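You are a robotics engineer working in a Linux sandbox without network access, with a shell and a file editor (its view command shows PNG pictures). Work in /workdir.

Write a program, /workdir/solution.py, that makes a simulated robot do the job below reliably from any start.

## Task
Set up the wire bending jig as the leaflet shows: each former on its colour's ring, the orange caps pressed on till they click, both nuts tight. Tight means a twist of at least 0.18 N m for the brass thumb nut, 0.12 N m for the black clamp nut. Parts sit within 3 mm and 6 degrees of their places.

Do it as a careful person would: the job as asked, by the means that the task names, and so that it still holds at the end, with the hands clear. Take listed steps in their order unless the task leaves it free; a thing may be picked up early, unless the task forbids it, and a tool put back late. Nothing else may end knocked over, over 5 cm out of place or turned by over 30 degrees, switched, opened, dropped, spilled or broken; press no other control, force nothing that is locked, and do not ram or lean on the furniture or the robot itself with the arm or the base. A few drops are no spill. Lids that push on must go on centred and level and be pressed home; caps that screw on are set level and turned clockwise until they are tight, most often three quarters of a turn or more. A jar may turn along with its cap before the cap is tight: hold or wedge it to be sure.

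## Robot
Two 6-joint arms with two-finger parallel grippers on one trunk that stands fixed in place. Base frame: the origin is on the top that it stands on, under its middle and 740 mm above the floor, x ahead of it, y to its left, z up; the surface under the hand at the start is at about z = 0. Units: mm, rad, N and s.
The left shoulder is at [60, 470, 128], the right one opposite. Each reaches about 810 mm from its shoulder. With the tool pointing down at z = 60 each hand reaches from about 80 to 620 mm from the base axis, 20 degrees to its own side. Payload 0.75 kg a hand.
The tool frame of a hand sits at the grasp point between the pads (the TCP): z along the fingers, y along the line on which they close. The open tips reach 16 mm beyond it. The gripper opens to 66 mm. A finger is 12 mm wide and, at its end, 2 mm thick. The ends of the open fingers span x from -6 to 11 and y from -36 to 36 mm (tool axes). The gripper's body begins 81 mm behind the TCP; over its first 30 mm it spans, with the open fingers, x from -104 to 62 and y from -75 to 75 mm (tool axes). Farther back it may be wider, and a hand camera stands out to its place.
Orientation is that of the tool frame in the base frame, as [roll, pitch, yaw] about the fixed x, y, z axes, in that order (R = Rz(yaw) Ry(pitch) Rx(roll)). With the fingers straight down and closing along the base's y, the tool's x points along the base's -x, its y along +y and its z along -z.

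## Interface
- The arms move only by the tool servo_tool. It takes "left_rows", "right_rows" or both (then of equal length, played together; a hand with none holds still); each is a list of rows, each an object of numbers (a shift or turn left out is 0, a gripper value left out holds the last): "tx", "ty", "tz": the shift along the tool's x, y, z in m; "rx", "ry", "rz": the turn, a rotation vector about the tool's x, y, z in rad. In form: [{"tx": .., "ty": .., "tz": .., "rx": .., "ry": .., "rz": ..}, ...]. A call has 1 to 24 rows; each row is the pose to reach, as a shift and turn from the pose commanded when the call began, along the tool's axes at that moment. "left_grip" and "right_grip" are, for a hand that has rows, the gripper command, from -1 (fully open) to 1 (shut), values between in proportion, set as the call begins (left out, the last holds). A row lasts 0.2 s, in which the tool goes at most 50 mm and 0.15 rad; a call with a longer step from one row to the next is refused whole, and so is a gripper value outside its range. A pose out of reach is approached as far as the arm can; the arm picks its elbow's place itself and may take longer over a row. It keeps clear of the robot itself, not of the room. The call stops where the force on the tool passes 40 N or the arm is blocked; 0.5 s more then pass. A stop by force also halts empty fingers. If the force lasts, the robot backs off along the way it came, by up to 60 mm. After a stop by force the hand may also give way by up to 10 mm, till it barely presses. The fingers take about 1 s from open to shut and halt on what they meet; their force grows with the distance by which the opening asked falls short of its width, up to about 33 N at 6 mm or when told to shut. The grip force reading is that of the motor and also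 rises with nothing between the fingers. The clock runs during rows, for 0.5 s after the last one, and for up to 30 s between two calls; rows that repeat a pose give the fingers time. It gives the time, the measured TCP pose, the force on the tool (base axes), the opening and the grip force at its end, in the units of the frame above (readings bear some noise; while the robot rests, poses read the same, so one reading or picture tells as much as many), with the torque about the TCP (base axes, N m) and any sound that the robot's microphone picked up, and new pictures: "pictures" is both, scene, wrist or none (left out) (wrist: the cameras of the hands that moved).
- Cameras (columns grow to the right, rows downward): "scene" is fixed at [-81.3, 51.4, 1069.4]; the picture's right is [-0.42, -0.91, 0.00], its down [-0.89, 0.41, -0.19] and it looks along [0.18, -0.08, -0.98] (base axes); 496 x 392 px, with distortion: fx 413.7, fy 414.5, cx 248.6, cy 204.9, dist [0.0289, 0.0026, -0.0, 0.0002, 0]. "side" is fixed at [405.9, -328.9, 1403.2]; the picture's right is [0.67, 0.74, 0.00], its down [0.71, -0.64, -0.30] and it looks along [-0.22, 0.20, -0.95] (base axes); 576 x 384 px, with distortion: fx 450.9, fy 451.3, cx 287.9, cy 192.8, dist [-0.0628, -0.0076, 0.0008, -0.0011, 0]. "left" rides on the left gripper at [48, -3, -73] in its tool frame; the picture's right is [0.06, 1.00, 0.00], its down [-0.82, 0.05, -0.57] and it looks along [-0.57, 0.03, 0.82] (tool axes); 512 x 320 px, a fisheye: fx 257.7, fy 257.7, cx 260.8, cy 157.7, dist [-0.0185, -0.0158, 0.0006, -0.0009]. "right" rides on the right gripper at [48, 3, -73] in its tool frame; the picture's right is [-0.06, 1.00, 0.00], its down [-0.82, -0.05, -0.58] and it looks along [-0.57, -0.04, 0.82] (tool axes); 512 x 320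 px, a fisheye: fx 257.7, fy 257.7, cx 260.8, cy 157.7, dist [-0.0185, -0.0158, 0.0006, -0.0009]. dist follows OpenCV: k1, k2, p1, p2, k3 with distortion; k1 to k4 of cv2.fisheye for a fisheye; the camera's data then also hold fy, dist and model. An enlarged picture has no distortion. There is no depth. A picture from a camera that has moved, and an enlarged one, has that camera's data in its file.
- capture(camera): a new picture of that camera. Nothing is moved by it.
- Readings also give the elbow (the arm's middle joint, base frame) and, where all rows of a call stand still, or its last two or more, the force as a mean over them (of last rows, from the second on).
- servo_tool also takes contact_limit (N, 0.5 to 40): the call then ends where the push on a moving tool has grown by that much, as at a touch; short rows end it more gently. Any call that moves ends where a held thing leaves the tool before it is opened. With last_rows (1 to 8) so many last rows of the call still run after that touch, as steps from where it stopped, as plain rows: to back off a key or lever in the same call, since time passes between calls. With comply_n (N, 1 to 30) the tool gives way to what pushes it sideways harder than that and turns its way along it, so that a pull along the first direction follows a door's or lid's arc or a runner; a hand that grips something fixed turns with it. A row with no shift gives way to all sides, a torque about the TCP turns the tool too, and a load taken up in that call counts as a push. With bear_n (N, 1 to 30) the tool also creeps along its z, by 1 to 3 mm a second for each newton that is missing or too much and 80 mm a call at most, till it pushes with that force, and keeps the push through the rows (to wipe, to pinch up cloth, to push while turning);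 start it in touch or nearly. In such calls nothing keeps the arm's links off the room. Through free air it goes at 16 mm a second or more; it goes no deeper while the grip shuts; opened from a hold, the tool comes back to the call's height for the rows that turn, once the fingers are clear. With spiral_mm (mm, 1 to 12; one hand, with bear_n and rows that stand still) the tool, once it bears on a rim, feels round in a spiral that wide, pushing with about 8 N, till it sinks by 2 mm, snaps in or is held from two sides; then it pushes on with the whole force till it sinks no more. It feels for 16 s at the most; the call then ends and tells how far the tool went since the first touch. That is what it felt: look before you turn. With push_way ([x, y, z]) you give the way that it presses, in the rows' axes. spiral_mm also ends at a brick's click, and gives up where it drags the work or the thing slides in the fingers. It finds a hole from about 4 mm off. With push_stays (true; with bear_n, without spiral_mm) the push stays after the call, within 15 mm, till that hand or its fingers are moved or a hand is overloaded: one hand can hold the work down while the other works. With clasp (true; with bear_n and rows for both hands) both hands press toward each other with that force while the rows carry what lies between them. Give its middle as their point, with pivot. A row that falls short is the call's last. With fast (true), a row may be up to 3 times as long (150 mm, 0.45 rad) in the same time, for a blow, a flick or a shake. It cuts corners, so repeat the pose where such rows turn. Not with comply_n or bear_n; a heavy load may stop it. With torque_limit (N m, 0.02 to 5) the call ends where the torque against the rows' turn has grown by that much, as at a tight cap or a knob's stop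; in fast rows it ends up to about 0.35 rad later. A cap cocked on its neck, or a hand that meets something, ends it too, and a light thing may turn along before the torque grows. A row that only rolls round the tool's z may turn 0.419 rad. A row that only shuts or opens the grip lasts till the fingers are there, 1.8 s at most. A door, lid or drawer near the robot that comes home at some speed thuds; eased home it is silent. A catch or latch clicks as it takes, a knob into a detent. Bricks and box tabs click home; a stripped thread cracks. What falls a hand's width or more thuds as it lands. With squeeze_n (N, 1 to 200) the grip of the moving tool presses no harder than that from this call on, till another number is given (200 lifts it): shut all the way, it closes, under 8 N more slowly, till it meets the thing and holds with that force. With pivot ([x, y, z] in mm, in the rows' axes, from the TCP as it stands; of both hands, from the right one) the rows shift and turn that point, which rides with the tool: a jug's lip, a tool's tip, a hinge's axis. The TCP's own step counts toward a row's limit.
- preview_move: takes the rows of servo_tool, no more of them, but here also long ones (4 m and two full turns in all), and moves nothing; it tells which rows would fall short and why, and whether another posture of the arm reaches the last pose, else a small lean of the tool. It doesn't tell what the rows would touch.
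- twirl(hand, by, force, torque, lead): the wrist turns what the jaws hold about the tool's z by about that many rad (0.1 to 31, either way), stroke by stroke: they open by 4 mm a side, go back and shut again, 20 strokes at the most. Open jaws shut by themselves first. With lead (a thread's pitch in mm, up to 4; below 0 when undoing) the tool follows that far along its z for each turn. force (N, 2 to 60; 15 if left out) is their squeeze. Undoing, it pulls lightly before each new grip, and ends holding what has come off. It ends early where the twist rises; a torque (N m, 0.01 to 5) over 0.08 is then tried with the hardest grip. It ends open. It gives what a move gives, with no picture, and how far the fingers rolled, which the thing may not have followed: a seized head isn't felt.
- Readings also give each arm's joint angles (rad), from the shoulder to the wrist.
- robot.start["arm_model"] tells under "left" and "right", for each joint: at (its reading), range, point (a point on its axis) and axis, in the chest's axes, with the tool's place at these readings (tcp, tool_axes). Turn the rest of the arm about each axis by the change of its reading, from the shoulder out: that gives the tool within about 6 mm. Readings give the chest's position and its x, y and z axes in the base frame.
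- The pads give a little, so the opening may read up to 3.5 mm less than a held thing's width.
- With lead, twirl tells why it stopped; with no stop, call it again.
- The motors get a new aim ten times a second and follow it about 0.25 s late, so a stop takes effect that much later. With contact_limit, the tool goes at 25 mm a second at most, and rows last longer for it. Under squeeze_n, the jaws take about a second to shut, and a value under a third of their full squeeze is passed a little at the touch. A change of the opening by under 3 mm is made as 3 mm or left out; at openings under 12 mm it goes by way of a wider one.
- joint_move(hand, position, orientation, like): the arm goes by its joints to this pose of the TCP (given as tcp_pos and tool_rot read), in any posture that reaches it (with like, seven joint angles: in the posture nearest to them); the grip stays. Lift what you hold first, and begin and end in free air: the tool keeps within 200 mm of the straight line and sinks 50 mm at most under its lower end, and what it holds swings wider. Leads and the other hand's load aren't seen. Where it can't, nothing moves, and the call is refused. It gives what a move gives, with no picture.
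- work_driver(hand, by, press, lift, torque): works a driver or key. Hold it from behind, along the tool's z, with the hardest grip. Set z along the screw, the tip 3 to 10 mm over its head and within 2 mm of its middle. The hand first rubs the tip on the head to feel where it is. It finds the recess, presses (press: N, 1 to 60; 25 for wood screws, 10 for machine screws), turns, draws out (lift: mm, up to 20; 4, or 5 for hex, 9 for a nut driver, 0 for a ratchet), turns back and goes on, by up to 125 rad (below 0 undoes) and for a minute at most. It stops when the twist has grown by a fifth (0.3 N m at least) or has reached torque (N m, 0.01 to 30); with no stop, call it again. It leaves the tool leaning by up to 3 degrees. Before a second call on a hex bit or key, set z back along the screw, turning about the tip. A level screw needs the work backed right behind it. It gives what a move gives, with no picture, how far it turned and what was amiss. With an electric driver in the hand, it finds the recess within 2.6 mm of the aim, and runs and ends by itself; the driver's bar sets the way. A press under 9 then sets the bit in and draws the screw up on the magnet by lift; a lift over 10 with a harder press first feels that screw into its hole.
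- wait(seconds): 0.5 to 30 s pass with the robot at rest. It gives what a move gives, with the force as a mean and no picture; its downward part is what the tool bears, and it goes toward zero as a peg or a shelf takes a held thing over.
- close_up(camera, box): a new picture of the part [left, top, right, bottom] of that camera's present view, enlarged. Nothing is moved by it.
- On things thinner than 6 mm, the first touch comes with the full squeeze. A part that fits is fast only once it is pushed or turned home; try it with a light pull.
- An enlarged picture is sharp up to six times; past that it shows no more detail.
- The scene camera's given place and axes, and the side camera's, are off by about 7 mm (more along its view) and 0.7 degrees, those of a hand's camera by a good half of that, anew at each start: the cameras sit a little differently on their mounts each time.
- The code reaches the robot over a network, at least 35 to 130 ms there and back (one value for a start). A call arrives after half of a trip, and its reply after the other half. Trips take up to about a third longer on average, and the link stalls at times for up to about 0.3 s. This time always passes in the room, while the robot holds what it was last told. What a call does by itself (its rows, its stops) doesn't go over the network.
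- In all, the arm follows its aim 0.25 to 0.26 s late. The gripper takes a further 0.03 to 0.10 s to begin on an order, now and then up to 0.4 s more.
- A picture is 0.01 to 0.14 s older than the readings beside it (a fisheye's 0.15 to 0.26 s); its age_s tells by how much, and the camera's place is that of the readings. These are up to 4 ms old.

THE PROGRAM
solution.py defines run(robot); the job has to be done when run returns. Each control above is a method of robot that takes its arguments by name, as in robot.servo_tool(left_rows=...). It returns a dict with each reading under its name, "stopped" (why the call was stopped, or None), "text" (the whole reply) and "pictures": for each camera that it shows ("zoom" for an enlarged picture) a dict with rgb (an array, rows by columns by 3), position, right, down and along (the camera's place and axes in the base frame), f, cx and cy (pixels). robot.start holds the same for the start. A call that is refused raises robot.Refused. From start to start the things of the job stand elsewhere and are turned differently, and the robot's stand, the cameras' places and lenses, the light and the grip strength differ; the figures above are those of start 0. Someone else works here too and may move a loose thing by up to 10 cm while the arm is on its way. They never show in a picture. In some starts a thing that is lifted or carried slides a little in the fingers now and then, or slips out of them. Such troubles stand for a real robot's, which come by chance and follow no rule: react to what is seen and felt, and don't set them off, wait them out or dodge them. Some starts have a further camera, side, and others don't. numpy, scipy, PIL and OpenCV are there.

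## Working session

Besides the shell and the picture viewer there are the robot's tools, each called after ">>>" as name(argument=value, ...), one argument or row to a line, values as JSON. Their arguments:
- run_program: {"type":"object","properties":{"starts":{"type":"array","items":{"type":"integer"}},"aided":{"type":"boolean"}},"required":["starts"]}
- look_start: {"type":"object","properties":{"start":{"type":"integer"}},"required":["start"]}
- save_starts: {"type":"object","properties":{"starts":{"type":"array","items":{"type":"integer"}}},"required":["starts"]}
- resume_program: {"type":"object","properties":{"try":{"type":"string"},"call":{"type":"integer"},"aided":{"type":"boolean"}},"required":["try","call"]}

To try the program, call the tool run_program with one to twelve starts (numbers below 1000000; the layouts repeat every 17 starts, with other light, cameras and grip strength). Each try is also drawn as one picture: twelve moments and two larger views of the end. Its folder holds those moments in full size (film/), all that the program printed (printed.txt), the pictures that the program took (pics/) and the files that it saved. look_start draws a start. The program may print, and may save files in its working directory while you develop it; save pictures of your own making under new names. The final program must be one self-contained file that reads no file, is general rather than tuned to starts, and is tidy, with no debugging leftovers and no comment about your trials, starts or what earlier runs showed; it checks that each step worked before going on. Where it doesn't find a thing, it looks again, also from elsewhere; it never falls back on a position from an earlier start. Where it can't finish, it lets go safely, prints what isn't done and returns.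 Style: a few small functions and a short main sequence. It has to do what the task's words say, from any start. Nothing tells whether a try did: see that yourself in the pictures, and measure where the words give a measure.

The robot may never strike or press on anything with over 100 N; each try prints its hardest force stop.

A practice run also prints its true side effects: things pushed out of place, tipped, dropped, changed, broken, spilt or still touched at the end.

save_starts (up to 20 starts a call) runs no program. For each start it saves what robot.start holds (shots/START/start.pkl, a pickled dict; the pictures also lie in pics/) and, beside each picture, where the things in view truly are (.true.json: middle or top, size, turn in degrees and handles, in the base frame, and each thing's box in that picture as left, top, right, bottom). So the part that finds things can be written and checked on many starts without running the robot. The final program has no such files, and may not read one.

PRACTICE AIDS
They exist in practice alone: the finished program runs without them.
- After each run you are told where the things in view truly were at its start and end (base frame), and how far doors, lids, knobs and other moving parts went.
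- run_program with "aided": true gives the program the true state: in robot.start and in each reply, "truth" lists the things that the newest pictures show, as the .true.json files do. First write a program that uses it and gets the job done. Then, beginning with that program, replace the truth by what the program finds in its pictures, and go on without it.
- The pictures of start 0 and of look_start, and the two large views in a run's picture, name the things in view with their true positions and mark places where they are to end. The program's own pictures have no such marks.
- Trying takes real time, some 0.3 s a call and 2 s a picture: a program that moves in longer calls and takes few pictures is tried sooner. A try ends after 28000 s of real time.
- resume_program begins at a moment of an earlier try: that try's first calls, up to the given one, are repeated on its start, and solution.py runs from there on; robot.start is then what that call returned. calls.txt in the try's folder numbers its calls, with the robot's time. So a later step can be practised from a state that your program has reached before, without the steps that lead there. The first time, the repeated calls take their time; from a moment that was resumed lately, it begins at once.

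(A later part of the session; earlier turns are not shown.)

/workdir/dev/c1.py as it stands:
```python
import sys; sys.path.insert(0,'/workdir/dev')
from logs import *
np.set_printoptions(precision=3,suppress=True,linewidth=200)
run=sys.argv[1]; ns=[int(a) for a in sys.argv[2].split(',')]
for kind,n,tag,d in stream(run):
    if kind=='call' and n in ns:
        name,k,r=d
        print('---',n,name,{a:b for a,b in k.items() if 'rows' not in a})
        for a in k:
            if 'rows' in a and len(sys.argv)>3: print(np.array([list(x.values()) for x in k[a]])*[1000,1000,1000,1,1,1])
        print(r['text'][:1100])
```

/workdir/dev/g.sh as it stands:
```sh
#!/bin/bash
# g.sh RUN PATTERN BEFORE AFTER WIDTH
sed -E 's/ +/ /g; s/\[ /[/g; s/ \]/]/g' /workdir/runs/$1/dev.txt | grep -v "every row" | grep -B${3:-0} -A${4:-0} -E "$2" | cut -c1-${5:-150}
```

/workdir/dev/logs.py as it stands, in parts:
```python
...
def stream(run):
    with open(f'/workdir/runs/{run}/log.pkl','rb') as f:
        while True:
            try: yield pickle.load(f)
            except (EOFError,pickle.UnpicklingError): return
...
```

>>> run_program(
  starts=[12,14,7,3],
  aided=true,
)

```text
start 12: the program ran to its end; ended at 1307 s after 674 calls; force stops 0; side effects: none; picture: runs/017_start12/film.png
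truly, at the start (base frame, mm): wire jig plate middle [330.0, -5.0, 35.0], turned -90.0 degrees; gold wire spool middle [470.0, 397.0, 23.0], turned -36.0 degrees; brown brake disc middle [420.0, 297.0, 15.0], turned -90.0 degrees; steel roller middle [397.0, 398.0, 17.0], turned -143.0 degrees; steel roller middle [421.0, 220.0, 17.0], turned 9.0 degrees; steel roller middle [362.0, 245.0, 17.0], turned -90.0 degrees; red former middle [259.0, -430.0, 10.0], turned 137.0 degrees; yellow former middle [361.0, -434.0, 10.0], turned 108.0 degrees; green former middle [412.0, -271.0, 20.0], turned 0.0 degrees; blue former middle [358.0, -250.0, 20.0], turned -90.0 degrees; purple former middle [470.0, -261.0, 10.0], turned -37.0 degrees; slotted wire guide middle [310.0, -280.0, 26.0], turned 0.0 degrees; brass thumb nut middle [471.0, 195.0, 8.0], turned -152.0 degrees; orange axle cap middle [311.0, 429.0, 8.0], turned 148.0 degrees; orange axle cap middle [478.0, 320.0, 8.0], turned 52.0 degrees; orange axle cap middle [260.0, 423.0, 8.0], turned -180.0 degrees
truly, at the end (base frame, mm): wire jig plate middle [330.0, -5.0, 35.0], turned -90.0 degrees; gold wire spool middle [470.0, 397.0, 22.0], turned -36.0 degrees; brown brake disc middle [420.0, 297.0, 15.0], turned -90.0 degrees; steel roller middle [314.0, 28.0, 23.0], turned 128.0 degrees; steel roller middle [355.0, 3.0, 23.0], turned 132.0 degrees; steel roller middle [355.0, 53.0, 23.0], turned -22.0 degrees; red former middle [259.0, -430.0, 10.0], turned 137.0 degrees; yellow former middle [361.0, -434.0, 10.0], turned 108.0 degrees; green former middle [412.0, -271.0, 20.0], turned 0.0 degrees; blue former middle [358.0, -250.0, 20.0], turned -90.0 degrees; purple former middle [470.0, -261.0,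 10.0], turned -37.0 degrees; slotted wire guide middle [310.0, -280.0, 26.0], turned 0.0 degrees; brass thumb nut middle [471.0, 195.0, 8.0], turned -152.0 degrees; orange axle cap middle [311.0, 429.0, 8.0], turned 148.0 degrees; orange axle cap middle [478.0, 320.0, 8.0], turned 52.0 degrees; orange axle cap middle [260.0, 423.0, 8.0], turned -180.0 degrees
Trying the steel roller again: it would not go down.
The jig is set up.
real 1387 cpu 23 pics 58

start 14: the program ran to its end; ended at 1240 s after 650 calls; force stops 0; side effects: none; picture: runs/017_start14/film.png
truly, at the start (base frame, mm): wire jig plate middle [230.0, -5.0, 35.0], turned -90.0 degrees; gold wire spool middle [326.0, 398.0, 25.0], turned 61.0 degrees; brown brake disc middle [350.0, 290.0, 15.0], turned 153.0 degrees; steel roller middle [264.0, 375.0, 17.0], turned 99.0 degrees; steel roller middle [371.0, 211.0, 12.0], turned -49.0 degrees; steel roller middle [262.0, 245.0, 17.0], turned -90.0 degrees; red former middle [346.0, -228.0, 20.0], turned 32.0 degrees; yellow former middle [349.0, -317.0, 20.0], turned -81.0 degrees; green former middle [371.0, -417.0, 16.0], turned 80.0 degrees; blue former middle [320.0, -370.0, 20.0], turned -108.0 degrees; purple former middle [260.0, -310.0, 20.0], turned -90.0 degrees; slotted wire guide middle [210.0, -280.0, 26.0], turned 0.0 degrees; brass thumb nut middle [320.0, 237.0, 18.0], turned -90.0 degrees; orange axle cap middle [210.0, 365.0, 18.0], turned -90.0 degrees; orange axle cap middle [203.0, 425.0, 8.0], turned 51.0 degrees; orange axle cap middle [210.0, 245.0, 18.0], turned -90.0 degrees
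truly, at the end (base frame, mm): wire jig plate middle [232.0, -2.0, 35.0], turned -90.0 degrees; gold wire spool middle [326.0, 398.0, 25.0], turned 61.0 degrees; brown brake disc middle [350.0, 290.0, 15.0], turned 153.0 degrees; steel roller middle [256.0, 6.0, 23.0], turned -124.0 degrees; steel roller middle [256.0, 56.0, 23.0], turned -15.0 degrees; steel roller middle [216.0, 32.0, 23.0], turned 46.0 degrees; red former middle [346.0, -228.0, 20.0], turned 32.0 degrees; yellow former middle [349.0, -317.0, 20.0], turned -81.0 degrees; green former middle [371.0, -417.0, 16.0], turned 80.0 degrees; blue former middle [320.0, -370.0, 20.0], turned -108.0 degrees; purple former middle [260.0, -310.0, 20.0], turned -90.0 degrees; slotted wire guide middle [210.0, -280.0, 26.0], turned 0.0 degrees; brass thumb nut middle [320.0, 237.0, 18.0], turned -90.0 degrees; orange axle cap middle [210.0, 365.0, 18.0], turned -90.0 degrees; orange axle cap middle [203.0, 425.0, 8.0], turned 51.0 degrees; orange axle cap middle [210.0, 245.0, 18.0], turned -90.0 degrees
Trying the steel roller again: it would not go down.
The jig is set up.
real 1315 cpu 24 pics 58

start 7: the program ran to its end; ended at 817 s after 438 calls; force stops 0; side effects: none; picture: runs/017_start7/film.png
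truly, at the start (base frame, mm): wire jig plate middle [230.0, -105.0, 35.0], turned -90.0 degrees; gold wire spool middle [318.0, 263.0, 25.0], turned -90.0 degrees; brown brake disc middle [378.0, 191.0, 5.0], turned 8.0 degrees; steel roller middle [252.0, 303.0, 17.0], turned -142.0 degrees; steel roller middle [375.0, 283.0, 7.0], turned 117.0 degrees; steel roller middle [262.0, 145.0, 17.0], turned -90.0 degrees; red former middle [366.0, -328.0, 18.0], turned 159.0 degrees; yellow former middle [377.0, -420.0, 15.0], turned 129.0 degrees; green former middle [371.0, -480.0, 16.0], turned 75.0 degrees; blue former middle [258.0, -350.0, 20.0], turned -90.0 degrees; purple former middle [317.0, -490.0, 20.0], turned -1.0 degrees; slotted wire guide middle [210.0, -380.0, 26.0], turned 0.0 degrees; brass thumb nut middle [367.0, 130.0, 14.0], turned -25.0 degrees; orange axle cap middle [209.0, 294.0, 18.0], turned -44.0 degrees; orange axle cap middle [166.0, 320.0, 8.0], turned 31.0 degrees; orange axle cap middle [210.0, 145.0, 18.0], turned -90.0 degrees
truly, at the end (base frame, mm): wire jig plate middle [230.0, -105.0, 35.0], turned -90.0 degrees; gold wire spool middle [318.0, 263.0, 25.0], turned -90.0 degrees; brown brake disc middle [378.0, 191.0, 5.0], turned 8.0 degrees; steel roller middle [254.0, -97.0, 23.0], turned -71.0 degrees; steel roller middle [254.0, -47.0, 23.0], turned -72.0 degrees; steel roller middle [214.0, -71.0, 23.0], turned 154.0 degrees; red former middle [366.0, -328.0, 18.0], turned 159.0 degrees; yellow former middle [377.0, -420.0, 15.0], turned 129.0 degrees; green former middle [371.0, -480.0, 16.0], turned 75.0 degrees; blue former middle [258.0, -350.0, 20.0], turned -90.0 degrees; purple former middle [317.0, -490.0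, 20.0], turned -1.0 degrees; slotted wire guide middle [210.0, -380.0, 26.0], turned 0.0 degrees; brass thumb nut middle [367.0, 130.0, 13.0], turned -25.0 degrees; orange axle cap middle [209.0, 294.0, 18.0], turned -44.0 degrees; orange axle cap middle [166.0, 320.0, 8.0], turned 31.0 degrees; orange axle cap middle [210.0, 145.0, 18.0], turned -90.0 degrees
The jig is set up.
real 861 cpu 20 pics 52

start 3: the program ran to its end; ended at 1131 s after 585 calls; force stops 0; side effects: none; picture: runs/017_start3/film.png
truly, at the start (base frame, mm): wire jig plate middle [280.0, -105.0, 35.0], turned -90.0 degrees; gold wire spool middle [368.0, 263.0, 25.0], turned -90.0 degrees; brown brake disc middle [224.0, 315.0, 11.0], turned -130.0 degrees; steel roller middle [293.0, 326.0, 7.0], turned -62.0 degrees; steel roller middle [387.0, 325.0, 7.0], turned 65.0 degrees; steel roller middle [312.0, 145.0, 17.0], turned -90.0 degrees; red former middle [370.0, -353.0, 20.0], turned -90.0 degrees; yellow former middle [245.0, -537.0, 10.0], turned 108.0 degrees; green former middle [341.0, -527.0, 16.0], turned 10.0 degrees; blue former middle [429.0, -329.0, 10.0], turned -107.0 degrees; purple former middle [357.0, -439.0, 20.0], turned 59.0 degrees; slotted wire guide middle [260.0, -380.0, 26.0], turned 0.0 degrees; brass thumb nut middle [431.0, 259.0, 8.0], turned 177.0 degrees; orange axle cap middle [260.0, 265.0, 18.0], turned -90.0 degrees; orange axle cap middle [407.0, 208.0, 18.0], turned -129.0 degrees; orange axle cap middle [431.0, 149.0, 8.0], turned 175.0 degrees
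truly, at the end (base frame, mm): wire jig plate middle [280.0, -104.0, 35.0], turned -90.0 degrees; gold wire spool middle [368.0, 263.0, 25.0], turned -90.0 degrees; brown brake disc middle [224.0, 315.0, 11.0], turned -130.0 degrees; steel roller middle [264.0, -69.0, 23.0], turned 105.0 degrees; steel roller middle [303.0, -95.0, 23.0], turned 74.0 degrees; steel roller middle [303.0, -46.0, 23.0], turned 24.0 degrees; red former middle [370.0, -353.0, 20.0], turned -90.0 degrees; yellow former middle [245.0, -537.0, 10.0], turned 108.0 degrees; green former middle [341.0, -527.0, 16.0], turned 10.0 degrees; blue former middle [429.0, -329.0, 10.0], turned -107.0 degrees; purple former middle [357.0, -439.0, 20.0], turned 59.0 degrees; slotted wire guide middle [260.0, -380.0, 26.0], turned 0.0 degrees; brass thumb nut middle [431.0, 259.0, 8.0], turned 177.0 degrees; orange axle cap middle [260.0, 265.0, 18.0], turned -90.0 degrees; orange axle cap middle [407.0, 208.0, 18.0], turned -129.0 degrees; orange axle cap middle [431.0, 149.0, 8.0], turned 175.0 degrees
Trying the steel roller again: it would not go down.
Trying the steel roller again: the left arm was stopped in row 7 (left hand): the held thing left the tool; the commanded pose is now the measured one.
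The jig is set up.
real 1178 cpu 26 pics 68
```

```bash
cd /workdir && for s in 12 14 7 3; do echo "== $s"; dev/g.sh 017_start$s "TRIAL|=====|goal" 0 0 200 | sed -E 's/^\[[0-9]+ [0-9]+s #[0-9]+\] //; s/TRIAL //' | awk '/^direct/{printf "D "; next} /^goal/{printf "\n lean %s: ", $9; next} /^=====/{next} {gsub(/[\[\]]/,""); printf "%s(%.0f>%.0f>%.0f) ", substr($1,1,1),$4,$7,$8}'; echo; done; dev/g.sh 017_start12 "spiral|felt" 0 0 330 | grep ">>" | head -5
```

```text
== 12
-(0>0>0) 
 lean 0.02: -(0>0>0) s(14>-1>-1) -(0>0>0) D -(0>0>0) t(14>14>14) -(0>0>0) s(14>-0>-0) -(0>0>0) w(17>15>15) -(0>0>0) D -(0>0>0) s(17>2>2) -(0>0>0) w(16>14>13) -(0>0>0) t(16>16>16) -(0>0>0) -(0>0>0) 
 lean 0.07: -(0>0>0) s(14>0>0) -(0>0>0) D -(0>0>0) t(14>14>14) -(0>0>0) s(14>-1>-1) -(0>0>0) w(14>14>13) -(0>0>0) t(13>13>13) -(0>0>0) s(13>13>13) -(0>0>0) w(13>13>13) -(0>0>0) t(13>13>13) -(0>0>0) 
 lean 0.06: -(0>0>0) s(15>1>1) -(0>0>0) D -(0>0>0) t(16>16>16) -(0>0>0) D -(0>0>0) D -(0>0>0) t(15>15>15) -(0>0>0) D -(0>0>0) w(15>14>1) -(0>0>0) t(16>16>16) -(0>0>0) -(0>0>0) 
 lean 0.02: -(0>0>0) s(16>1>1) -(0>0>0) D -(0>0>0) t(16>16>16) -(0>0>0) s(12>1>1) -(0>0>0) D -(0>0>0) t(15>15>15) -(0>0>0) D -(0>0>0) w(18>18>17) -(0>0>0) t(14>14>7) 
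== 14
-(0>0>0) 
 lean 0.02: -(0>0>0) D -(0>0>0) D -(0>0>0) t(15>12>1) -(0>0>0) s(13>0>0) -(0>0>0) D -(0>0>0) t(17>16>15) -(0>0>0) s(22>0>0) -(0>0>0) D -(0>0>0) D -(0>0>0) 
 lean 0.04: -(0>0>0) D -(0>0>0) D -(0>0>0) t(15>15>1) -(0>0>0) s(15>1>1) -(0>0>0) D -(0>0>0) t(15>14>1) -(0>0>0) s(15>1>1) -(0>0>0) w(15>12>0) -(0>0>0) D -(0>0>0) -(0>0>0) 
 lean 0.03: -(0>0>0) s(14>-1>-1) -(0>0>0) w(14>13>0) -(0>0>0) t(13>14>14) -(0>0>0) s(14>-1>-1) -(0>0>0) w(13>12>-1) -(0>0>0) t(13>13>13) -(0>0>0) s(13>-1>-1) -(0>0>0) w(13>12>1) -(0>0>0) t(13>13>13) -(0>0>0) -(0>0>0) 
 lean 0.02: -(0>0>0) D -(0>0>0) D -(0>0>0) t(14>14>14) -(0>0>0) D -(0>0>0) w(14>14>14) -(0>0>0) t(14>14>14) -(0>0>0) D -(0>0>0) w(14>14>14) -(0>0>0) t(14>14>14) 
== 7
-(0>0>0) 
 lean 9.92: -(0>0>0) s(13>-1>-1) -(0>0>0) D -(0>0>0) D -(0>0>0) D -(0>0>0) w(13>14>15) -(0>0>0) D -(0>0>0) D -(0>0>0) w(11>11>13) -(0>0>0) D -(0>0>0) -(0>0>0) 
 lean 0.02: -(0>0>0) s(15>0>0) -(0>0>0) w(19>17>14) -(0>0>0) t(14>14>14) -(0>0>0) D -(0>0>0) D -(0>0>0) t(14>12>0) -(0>0>0) D -(0>0>0) w(15>11>1) -(0>0>0) t(14>15>15) -(0>0>0) -(0>0>0) 
 lean 0.06: -(0>0>0) D -(0>0>0) D -(0>0>0) D -(0>0>0) s(13>-1>-1) -(0>0>0) D -(0>0>0) t(13>14>13) -(0>0>0) D -(0>0>0) D -(0>0>0) D 
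== 3
-(0>0>0) 
 lean 19.91: -(0>0>0) s(13>7>7) -(0>0>0) w(17>14>14) -(0>0>0) t(26>27>21) -(0>0>0) s(22>6>6) -(0>0>0) w(21>22>21) -(0>0>0) D -(0>0>0) s(14>-3>-3) -(0>0>0) D -(0>0>0) t(12>12>12) -(0>0>0) 
 lean 19.97: -(0>0>0) s(14>7>7) -(0>0>0) D -(0>0>0) t(12>11>10) -(0>0>0) s(17>7>7) -(0>0>0) w(20>18>18) -(0>0>0) D -(0>0>0) s(13>-2>-2) -(0>0>0) w(13>14>15) -(0>0>0) t(26>30>33) -(0>0>0) -(0>0>0) 
 lean 9.97: -(0>0>0) D -(0>0>0) D -(0>0>0) t(23>22>22) -(0>0>0) s(14>14>14) -(0>0>0) w(14>13>13) -(0>0>0) D -(0>0>0) D -(0>0>0) w(14>15>15) -(0>0>0) t(14>13>14) -(0>0>0) -(0>0>0) 
 lean 0.04: -(0>0>0) s(14>7>6) -(0>0>0) w(15>15>15) -(0>0>0) t(23>24>24) -(0>0>0) s(23>21>21) -(0>0>0) D -(0>0>0) D -(0>0>0) D -(0>0>0) D -(0>0>0) D 
```

```bash
cd /workdir && cat > dev/sp.py <<'E'
import sys; sys.path.insert(0,'/workdir/dev')
from logs import *
seen=set()
for run in sys.argv[1:]:
    prev=None
    for kind,n,tag,d in stream(run):
        if kind!='call': continue
        name,k,r=d
        if 'spiral_mm' in k:
            h='left' if 'left_rows' in k else 'right'
            ex={a:b for a,b in r.items() if not a.startswith(('left_','right_','chest','text','truth','stops','hardest')) and a!='t'}
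            if not seen: print(r['text'][-900:]); seen.add(1)
            print(run[4:],n,round(r['t']-prev['t'],1),np.round(np.array(r[h+'_tcp_pos'])-prev[h+'_tcp_pos'],1),r[h+'_ft_force'],str(list(ex.values()))[:170])
        if 'left_tcp_pos' in r: prev=r
E
python3 dev/sp.py 017_start12 017_start3
```

```text
left_mean force: [1.36, -0.88, 7.67]
left_moment: [-0.12, 0.04, -0.04]
left_finger_gap: 24.0
left_gripper_force: 31.9
left_joint angles: [0.965, 0.775, 0.0, 1.011, 0.077, 1.367, 1.988]
left_elbow: [204.0, 263.0, 301.0]
right_tcp_pos: [303.2, -427.1, 188.1]
right_tool_rot: [-3.09, -0.033, 3.084]
right_ft_force: [0.1, 0.4, 0.6]
right_mean force: [-0.09, -0.14, -0.03]
right_moment: [0.06, 0.0, -0.02]
right_finger_gap: 66.0
right_gripper_force: 0.1
right_joint angles: [0.208, -0.33, 0.0, 2.047, -0.042, 1.471, 0.269]
right_elbow: [20.0, -478.0, 431.0]
left joints allow a turn about the tool's z of: [5.061, -1.047]
the left tool went since the first touch: [-2.0, 2.7, -14.3]
chest position: [0.2, 0.0, 128.0]
chest axes: [[1.0, 0.0, 0.0], [0.0, 1.0, 0.0], [0.0, 0.0, 1.0]]
stopped in row 4 (left hand): it sank and bears again, or is held from two sides; the commanded pose is now the measured one
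start12 96 9.4 [ -1.7   2.8 -14.7] [-1.2, 2.7, -0.1] ['stopped in row 4 (left hand): it sank and bears again, or is held from two sides; the commanded pose is now the measured one', [5.061, -1.047], [-2.0, 2.7, -14.3], 'it 
start12 131 9.6 [ -2.    0.  -14.9] [-2.2, 3.2, 0.6] ['stopped in row 4 (left hand): it sank and bears again, or is held from two sides; the commanded pose is now the measured one', [4.887, -1.047], [-2.9, 1.3, -14.3], 'it 
start12 163 3.8 [  0.4  -2.2 -14.9] [-2.4, 3.2, -1.2] ['stopped in row 4 (left hand): it sank and bears again, or is held from two sides; the commanded pose is now the measured one', [4.887, -1.047], [-1.0, -0.7, -14.4], 'it
start12 235 9.2 [ -1.6   2.  -14.6] [1.1, -1.8, 1.0] ['stopped in row 4 (left hand): it sank and bears again, or is held from two sides; the commanded pose is now the measured one', [4.363, -1.745], [-2.2, 2.3, -14.3], 'it 
start12 263 18.8 [  0.4  -0.1 -14.7] [-6.6, -4.5, 12.1] [None, [4.189, -1.745], [1.0, 0.9, -0.5]]
start12 284 16.8 [ 0.1  0.8 -0.5] [-2.5, -5.0, 10.2] [None, [4.363, -1.745], [-0.2, 0.4, 0.0]]
start12 409 9.0 [ -1.7   2.2 -14.6] [0.0, -1.0, 1.3] ['stopped in row 4 (left hand): it sank and bears again, or is held from two sides; the commanded pose is now the measured one', [4.363, -1.745], [-2.0, 2.3, -14.4], 'it 
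start12 562 9.2 [ -2.6   0.5 -14.5] [1.1, -1.1, 2.0] ['stopped in row 4 (left hand): it sank and bears again, or is held from two sides; the commanded pose is now the measured one', [4.712, -1.222], [-3.0, 0.7, -14.2], 'it 
start12 595 18.2 [  0.3  -1.4 -11.5] [4.8, -3.9, 6.7] [None, [4.712, -1.222], [-0.1, -0.4, -0.3]]
start3 106 5.3 [-0.2 -1.  -6.6] [-2.5, 6.9, -1.2] ['stopped in row 4 (left hand): it sank and bears again, or is held from two sides; the commanded pose is now the measured one', [2.967, -3.142], [0.1, -0.8, -5.7], 'it s
start3 129 10.4 [  0.9  -4.8 -15.9] [-1.3, 4.4, -0.6] ['stopped in row 4 (left hand): it sank and bears again, or is held from two sides; the commanded pose is now the measured one', [2.967, -3.142], [-0.6, -1.1, -7.1], 'it 
start3 164 18.3 [  0.1  -1.5 -17.4] [5.1, -11.8, 9.8] [None, [2.967, -3.142], [0.0, 0.8, -5.5]]
start3 264 4.0 [-0.3 -0.7 -7.2] [-1.3, 4.7, 0.8] ['stopped in row 4 (left hand): it sank and bears again, or is held from two sides; the commanded pose is now the measured one', [2.967, -3.142], [-0.2, -0.6, -7.1], 'it 
start3 290 6.2 [ -0.6  -1.3 -10.2] [4.3, -10.4, 4.0] ['stopped in row 4 (left hand): it sank and bears again, or is held from two sides; the commanded pose is now the measured one', [2.967, -3.142], [-0.1, 0.4, -4.0], 'it s
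start3 322 5.3 [  0.6  -1.8 -14.9] [-0.7, -0.2, 1.6] ['stopped in row 4 (left hand): it sank and bears again, or is held from two sides; the commanded pose is now the measured one', [2.967, -3.142], [0.2, -0.8, -2.2], 'it s
start3 391 17.6 [-1.   2.6 -0.2] [-4.0, 10.4, 6.0] [None, [5.411, -0.698], [-0.7, 3.2, -0.2]]
start3 507 3.6 [-1.1 -0.7 -7.7] [5.9, -13.8, 4.7] ['stopped in row 4 (left hand): it sank and bears again, or is held from two sides; the commanded pose is now the measured one', [5.236, -0.873], [-1.1, -0.5, -7.4], 'it 
start3 535 17.2 [-0.2  0.3 -2. ] [-0.1, -0.8, 9.9] [None, [5.236, -0.873], [-0.1, 0.3, -1.6]]
```

```bash
cd /workdir && for s in 12 14 7 3; do echo "== $s"; dev/g.sh 017_start$s "TRIAL|goal" 0 0 200 | grep -v '^--' | sed -E 's/^\[[0-9]+ [0-9]+s #[0-9]+\] //; s/TRIAL //; s/[][]//g' | awk '/^direct/{printf "D(%.1f,%.1f,%.0f) ",$2,$3,$4; next} /^goal/{printf "\n lean %s: ", $9; next} {if ($7<8) printf "%s(%.1f,%.1f,%.0f) ", substr($1,1,1),$5,$6,$7}'; echo; done; dev/g.sh 017_start12 "hold|plate|part steel|gripped" 0 0 120 | grep -v '^--' | tail -20
```

```text
== 12

 lean 0.02: s(-0.4,0.4,-1) D(-0.3,0.5,-1) s(-0.8,-0.4,-0) D(-0.1,-0.8,2) s(-0.0,-0.7,2) 
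 lean 0.07: s(-0.0,1.4,0) D(-0.9,1.6,-0) s(0.9,1.2,-1) 
 lean 0.06: s(-0.8,1.1,1) D(-0.8,1.0,1) D(-0.4,0.8,2) D(-0.7,0.1,1) D(-0.5,1.4,1) 
 lean 0.02: s(-0.4,0.0,1) D(-0.5,0.1,2) s(-0.1,-0.9,1) D(-1.1,-0.6,6) D(-0.7,0.2,7) 
== 14

 lean 0.02: D(0.9,-0.4,0) D(-0.1,0.5,7) s(1.4,-0.3,0) D(3.4,3.7,1) s(41.3,21.9,0) D(20.5,7.0,0) D(20.4,6.0,2) 
 lean 0.04: D(0.9,-0.8,1) D(0.6,0.4,1) s(0.7,0.4,1) D(0.2,0.3,2) s(1.0,0.1,1) D(1.0,-0.7,2) 
 lean 0.03: s(0.4,1.7,-1) s(0.6,1.7,-1) s(-0.3,1.9,-1) 
 lean 0.02: D(0.9,-0.2,-0) D(-0.2,-0.0,1) D(0.5,0.7,4) D(0.0,0.7,2) 
== 7

 lean 9.92: s(0.8,-1.2,-1) D(0.4,-0.3,7) D(0.5,-1.5,-1) D(0.5,-0.3,-1) D(0.8,-1.3,-1) D(0.9,-0.5,-0) D(1.0,-1.2,7) 
 lean 0.02: s(0.5,-0.1,0) D(0.7,0.7,2) D(-0.3,-0.1,3) D(0.6,0.1,0) 
 lean 0.06: D(0.5,-0.0,2) D(0.4,-0.7,10) D(0.7,-0.3,0) s(0.4,-0.1,-1) D(0.2,-0.3,1) D(0.2,-0.4,1) D(0.3,-1.4,0) D(0.9,-0.5,-1) 
== 3

 lean 19.91: s(1.2,-3.1,7) s(1.7,-3.5,6) D(0.7,-1.5,2) s(1.0,-1.3,-3) D(-0.2,0.8,1) 
 lean 19.97: s(1.6,-2.8,7) D(0.9,-1.9,8) s(1.5,-3.2,7) D(0.7,-0.5,-0) s(1.1,-1.3,-2) 
 lean 9.97: D(-0.2,-0.2,-1) D(-0.2,1.4,-0) D(0.1,0.2,-1) D(-0.0,1.0,1) 
 lean 0.04: s(-1.9,-3.3,7) D(-1.6,-1.1,-1) D(-1.5,-1.1,1) D(-1.2,-1.7,-1) D(-0.8,-0.9,7) D(-1.3,-1.2,-0) 
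[69 109s #33] part steel roller [91.93 224.84 16.76] 1 0.5 TRUE [91. 225. 17.] 0
[75 119s #34] gripped 24.7 26.0 [0.19 0.66 1.07 0.04 0.09 -0.12]
[76 119s #35] hold 0.35 [0.58 -0.52 0.25]
[79 127s #36] hold 0.39 [0.02 -0.06 0.13]
[80 127s #37] plate 0.23 [0.28 -0.16 -0.24 -0. 0.21 0.01]
[204 375s #40] part steel roller [67.31 403.31 16.61] 2 0.56 TRUE [67. 403. 17.] 0
[212 390s #41] gripped 24.0 26.0 [-0.05 0.31 -0.06 -0.01 -0.19 0.3]
[213 390s #42] hold 0.35 [0.2 0.58 -0.]
[217 399s #43] hold 0.38 [-0.02 -0.02 -0.07]
[218 399s #44] plate 0.21 [0.36 0.09 -0.13 -0.04 -0.06 -0.11]
[384 744s #46] part steel roller [68.54 402.57 16.67] 2 0.48 TRUE [68. 403. 17.] 0
[391 757s #47] gripped 24.0 26.0 [0.01 -0.02 -0.84 0.09 0.13 -0.46]
[392 757s #48] hold 0.41 [0.06 -0.11 -0.03]
[395 764s #49] hold 0.36 [0.02 -0.01 -0.12]
[396 764s #50] plate 0.2 [0.12 0.03 0.06 -0.01 0. -0.04]
[532 1022s #53] part steel roller [31.95 250.28 17.2] 1 0.49 TRUE [32. 250. 17.] 0
[540 1035s #54] gripped 24.0 26.0 [0.7 -0.08 0.15 -0.03 0.2 -0.06]
[541 1035s #55] hold 0.37 [0.83 -0.32 0.1]
[544 1041s #56] hold 0.4 [0.05 0.02 -0.]
[545 1041s #57] plate 0.23 [-0.16 0.21 -0.01 0.02 0.09 0.06]
```

```bash
cd /workdir && dev/g.sh 017_start14 "41\.3" 16 1 150; python3 dev/sp.py 017_start14 017_start7 | grep ^start | cut -c1-170
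```

```text
start14 137 18.3 [  0.    1.2 -12.6] [-6.1, -17.0, 9.1] [None, [1.222, -4.712], [0.6, 1.6, -0.4]]
start14 151 19.0 [  3.1  -2.6 -21.5] [-5.0, 8.0, 8.3] [None, [1.396, -4.538], [2.6, -1.8, -0.2]]
start14 259 9.5 [ -1.8   1.4 -14.3] [1.3, -4.2, 3.1] ['stopped in row 4 (left hand): it sank and bears again, or is held from two sides; the commanded pose is now the mea
start14 294 9.7 [ -2.    1.4 -14.5] [1.3, -5.2, 2.0] ['stopped in row 4 (left hand): it sank and bears again, or is held from two sides; the commanded pose is now the mea
start14 364 9.5 [ -1.3   3.  -15.1] [0.3, -2.9, 1.2] ['stopped in row 4 (left hand): it sank and bears again, or is held from two sides; the commanded pose is now the mea
start14 396 9.2 [ -1.5   3.  -14.6] [1.1, -4.5, 0.8] ['stopped in row 4 (left hand): it sank and bears again, or is held from two sides; the commanded pose is now the mea
start14 429 6.0 [ -1.4   2.3 -14.5] [-1.0, -0.2, 0.1] ['stopped in row 4 (left hand): it sank and bears again, or is held from two sides; the commanded pose is now the me
start7 91 8.0 [ -1.2   1.3 -14.7] [1.1, -2.9, 1.6] ['stopped in row 4 (left hand): it sank and bears again, or is held from two sides; the commanded pose is now the measu
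start7 222 8.0 [ -1.6   1.5 -15. ] [1.0, -4.1, 2.7] ['stopped in row 4 (left hand): it sank and bears again, or is held from two sides; the commanded pose is now the meas
start7 371 18.4 [  0.2   0.1 -14.2] [-3.6, 6.5, 4.8] [None, [1.047, -4.887], [-0.5, 1.2, -0.9]]
```

```bash
cd /workdir && sed -E 's/ +/ /g' runs/017_start14/dev.txt | grep -v "every row" | grep -E '^\[(13[5-9]|14[0-9]|15[0-9]) ' | cut -c1-170; python3 dev/c1.py 017_start14 137 | tail -12 | cut -c1-200
```

```text
[135 221s #37] sink [-0.62 0.04 12.94] [0.0, 0.2, -0.8] 24.1
[136 223s #37] sink [-0.28 -0.8 12.75] [1.4, -1.3, 0.5] 24.1
[137 241s #37] >> servo_tool None ['the left tool went since the first touch: [0.6, 1.6, -0.4]']
[137 241s #37] TRIAL spiral [ 1.18 -0.48 12.75] [ 1.43 -0.26 0.44] 0.44 18.3
[139 246s #37] UNSETTLED [ 4.32 3.1 -9.66] 24.1
[140 248s #37] sink [4.55 2.69 4.48] [-8.4, -6.8, -1.1] 24.1
[141 250s #37] sink [4.67 2.87 1.39] [-7.7, -6.2, 1.4] 24.1
[142 251s #37] sink [4.71 2.9 1.28] [-9.4, -3.5, -1.2] 24.1
[142 251s #37] TRIAL direct [3.41 3.66 1.28]
[144 256s #37] UNSETTLED [ 4.32 6.45 -0.78] 24.1
[145 258s #37] sink [ 4.36 6.49 17.14] [-5.0, -10.1, 0.9] 24.1
[147 265s #37] sink [-0.26 0.64 15.27] [-9.0, -8.3, -3.2] 24.1
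[147 265s #37] TRIAL twist [ 4.81 5.05 17.14] [ 5.14 4.99 16.46] 15.27 5.4
[149 268s #37] UNSETTLED [5.5 6.08 4.64] 24.1
[150 270s #37] sink [37.21 23.4 21.57] [2.8, -6.8, 1.5] 24.1
[151 289s #37] >> servo_tool None ['the left tool went since the first touch: [2.6, -1.8, -0.2]']
[151 289s #37] TRIAL spiral [37.85 24.76 21.57] [41.29 21.94 0.17] 0.17 19.0
[153 296s #37] UNSETTLED [21.21 11.19 -6.98] 24.1
[154 299s #37] sink [21.89 9.03 5.99] [1.7, 8.1, -1.0] 24.1
[155 301s #37] sink [21.85 7.59 0.11] [5.8, -2.0, 3.0] 24.1
[155 301s #37] TRIAL direct [20.46 7.02 0.11]
[157 306s #37] UNSETTLED [18.82 8.37 -3.92] 24.1
[158 309s #37] sink [18.95 7.37 10.52] [6.3, -3.8, 0.7] 24.1
[159 312s #37] sink [18.87 8.41 6.9 ] [1.3, 10.9, -2.3] 24.1
right_tool_rot: [3.136, 0.045, 3.091]
right_ft_force: [0.2, 0.5, 0.2]
right_mean force: [0.0, -0.08, -0.02]
right_moment: [-0.06, 0.02, 0.03]
right_finger_gap: 65.9
right_gripper_force: 0.0
right_joint angles: [0.073, -0.36, 0.0, 2.068, 0.0, 1.388, 0.122]
right_elbow: [9.8, -474.1, 430.0]
left joints allow a turn about the tool's z of: [1.222, -4.712]
the left tool went since the first touch: [0.6, 1.6, -0.4]
chest position: [0.0, 0.2, 128.0]
chest axes: [[1.0, 0.0, 0.0001], [0.0, 1.0, 0.0], [-0.0001, 0.0, 1.0]]
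```

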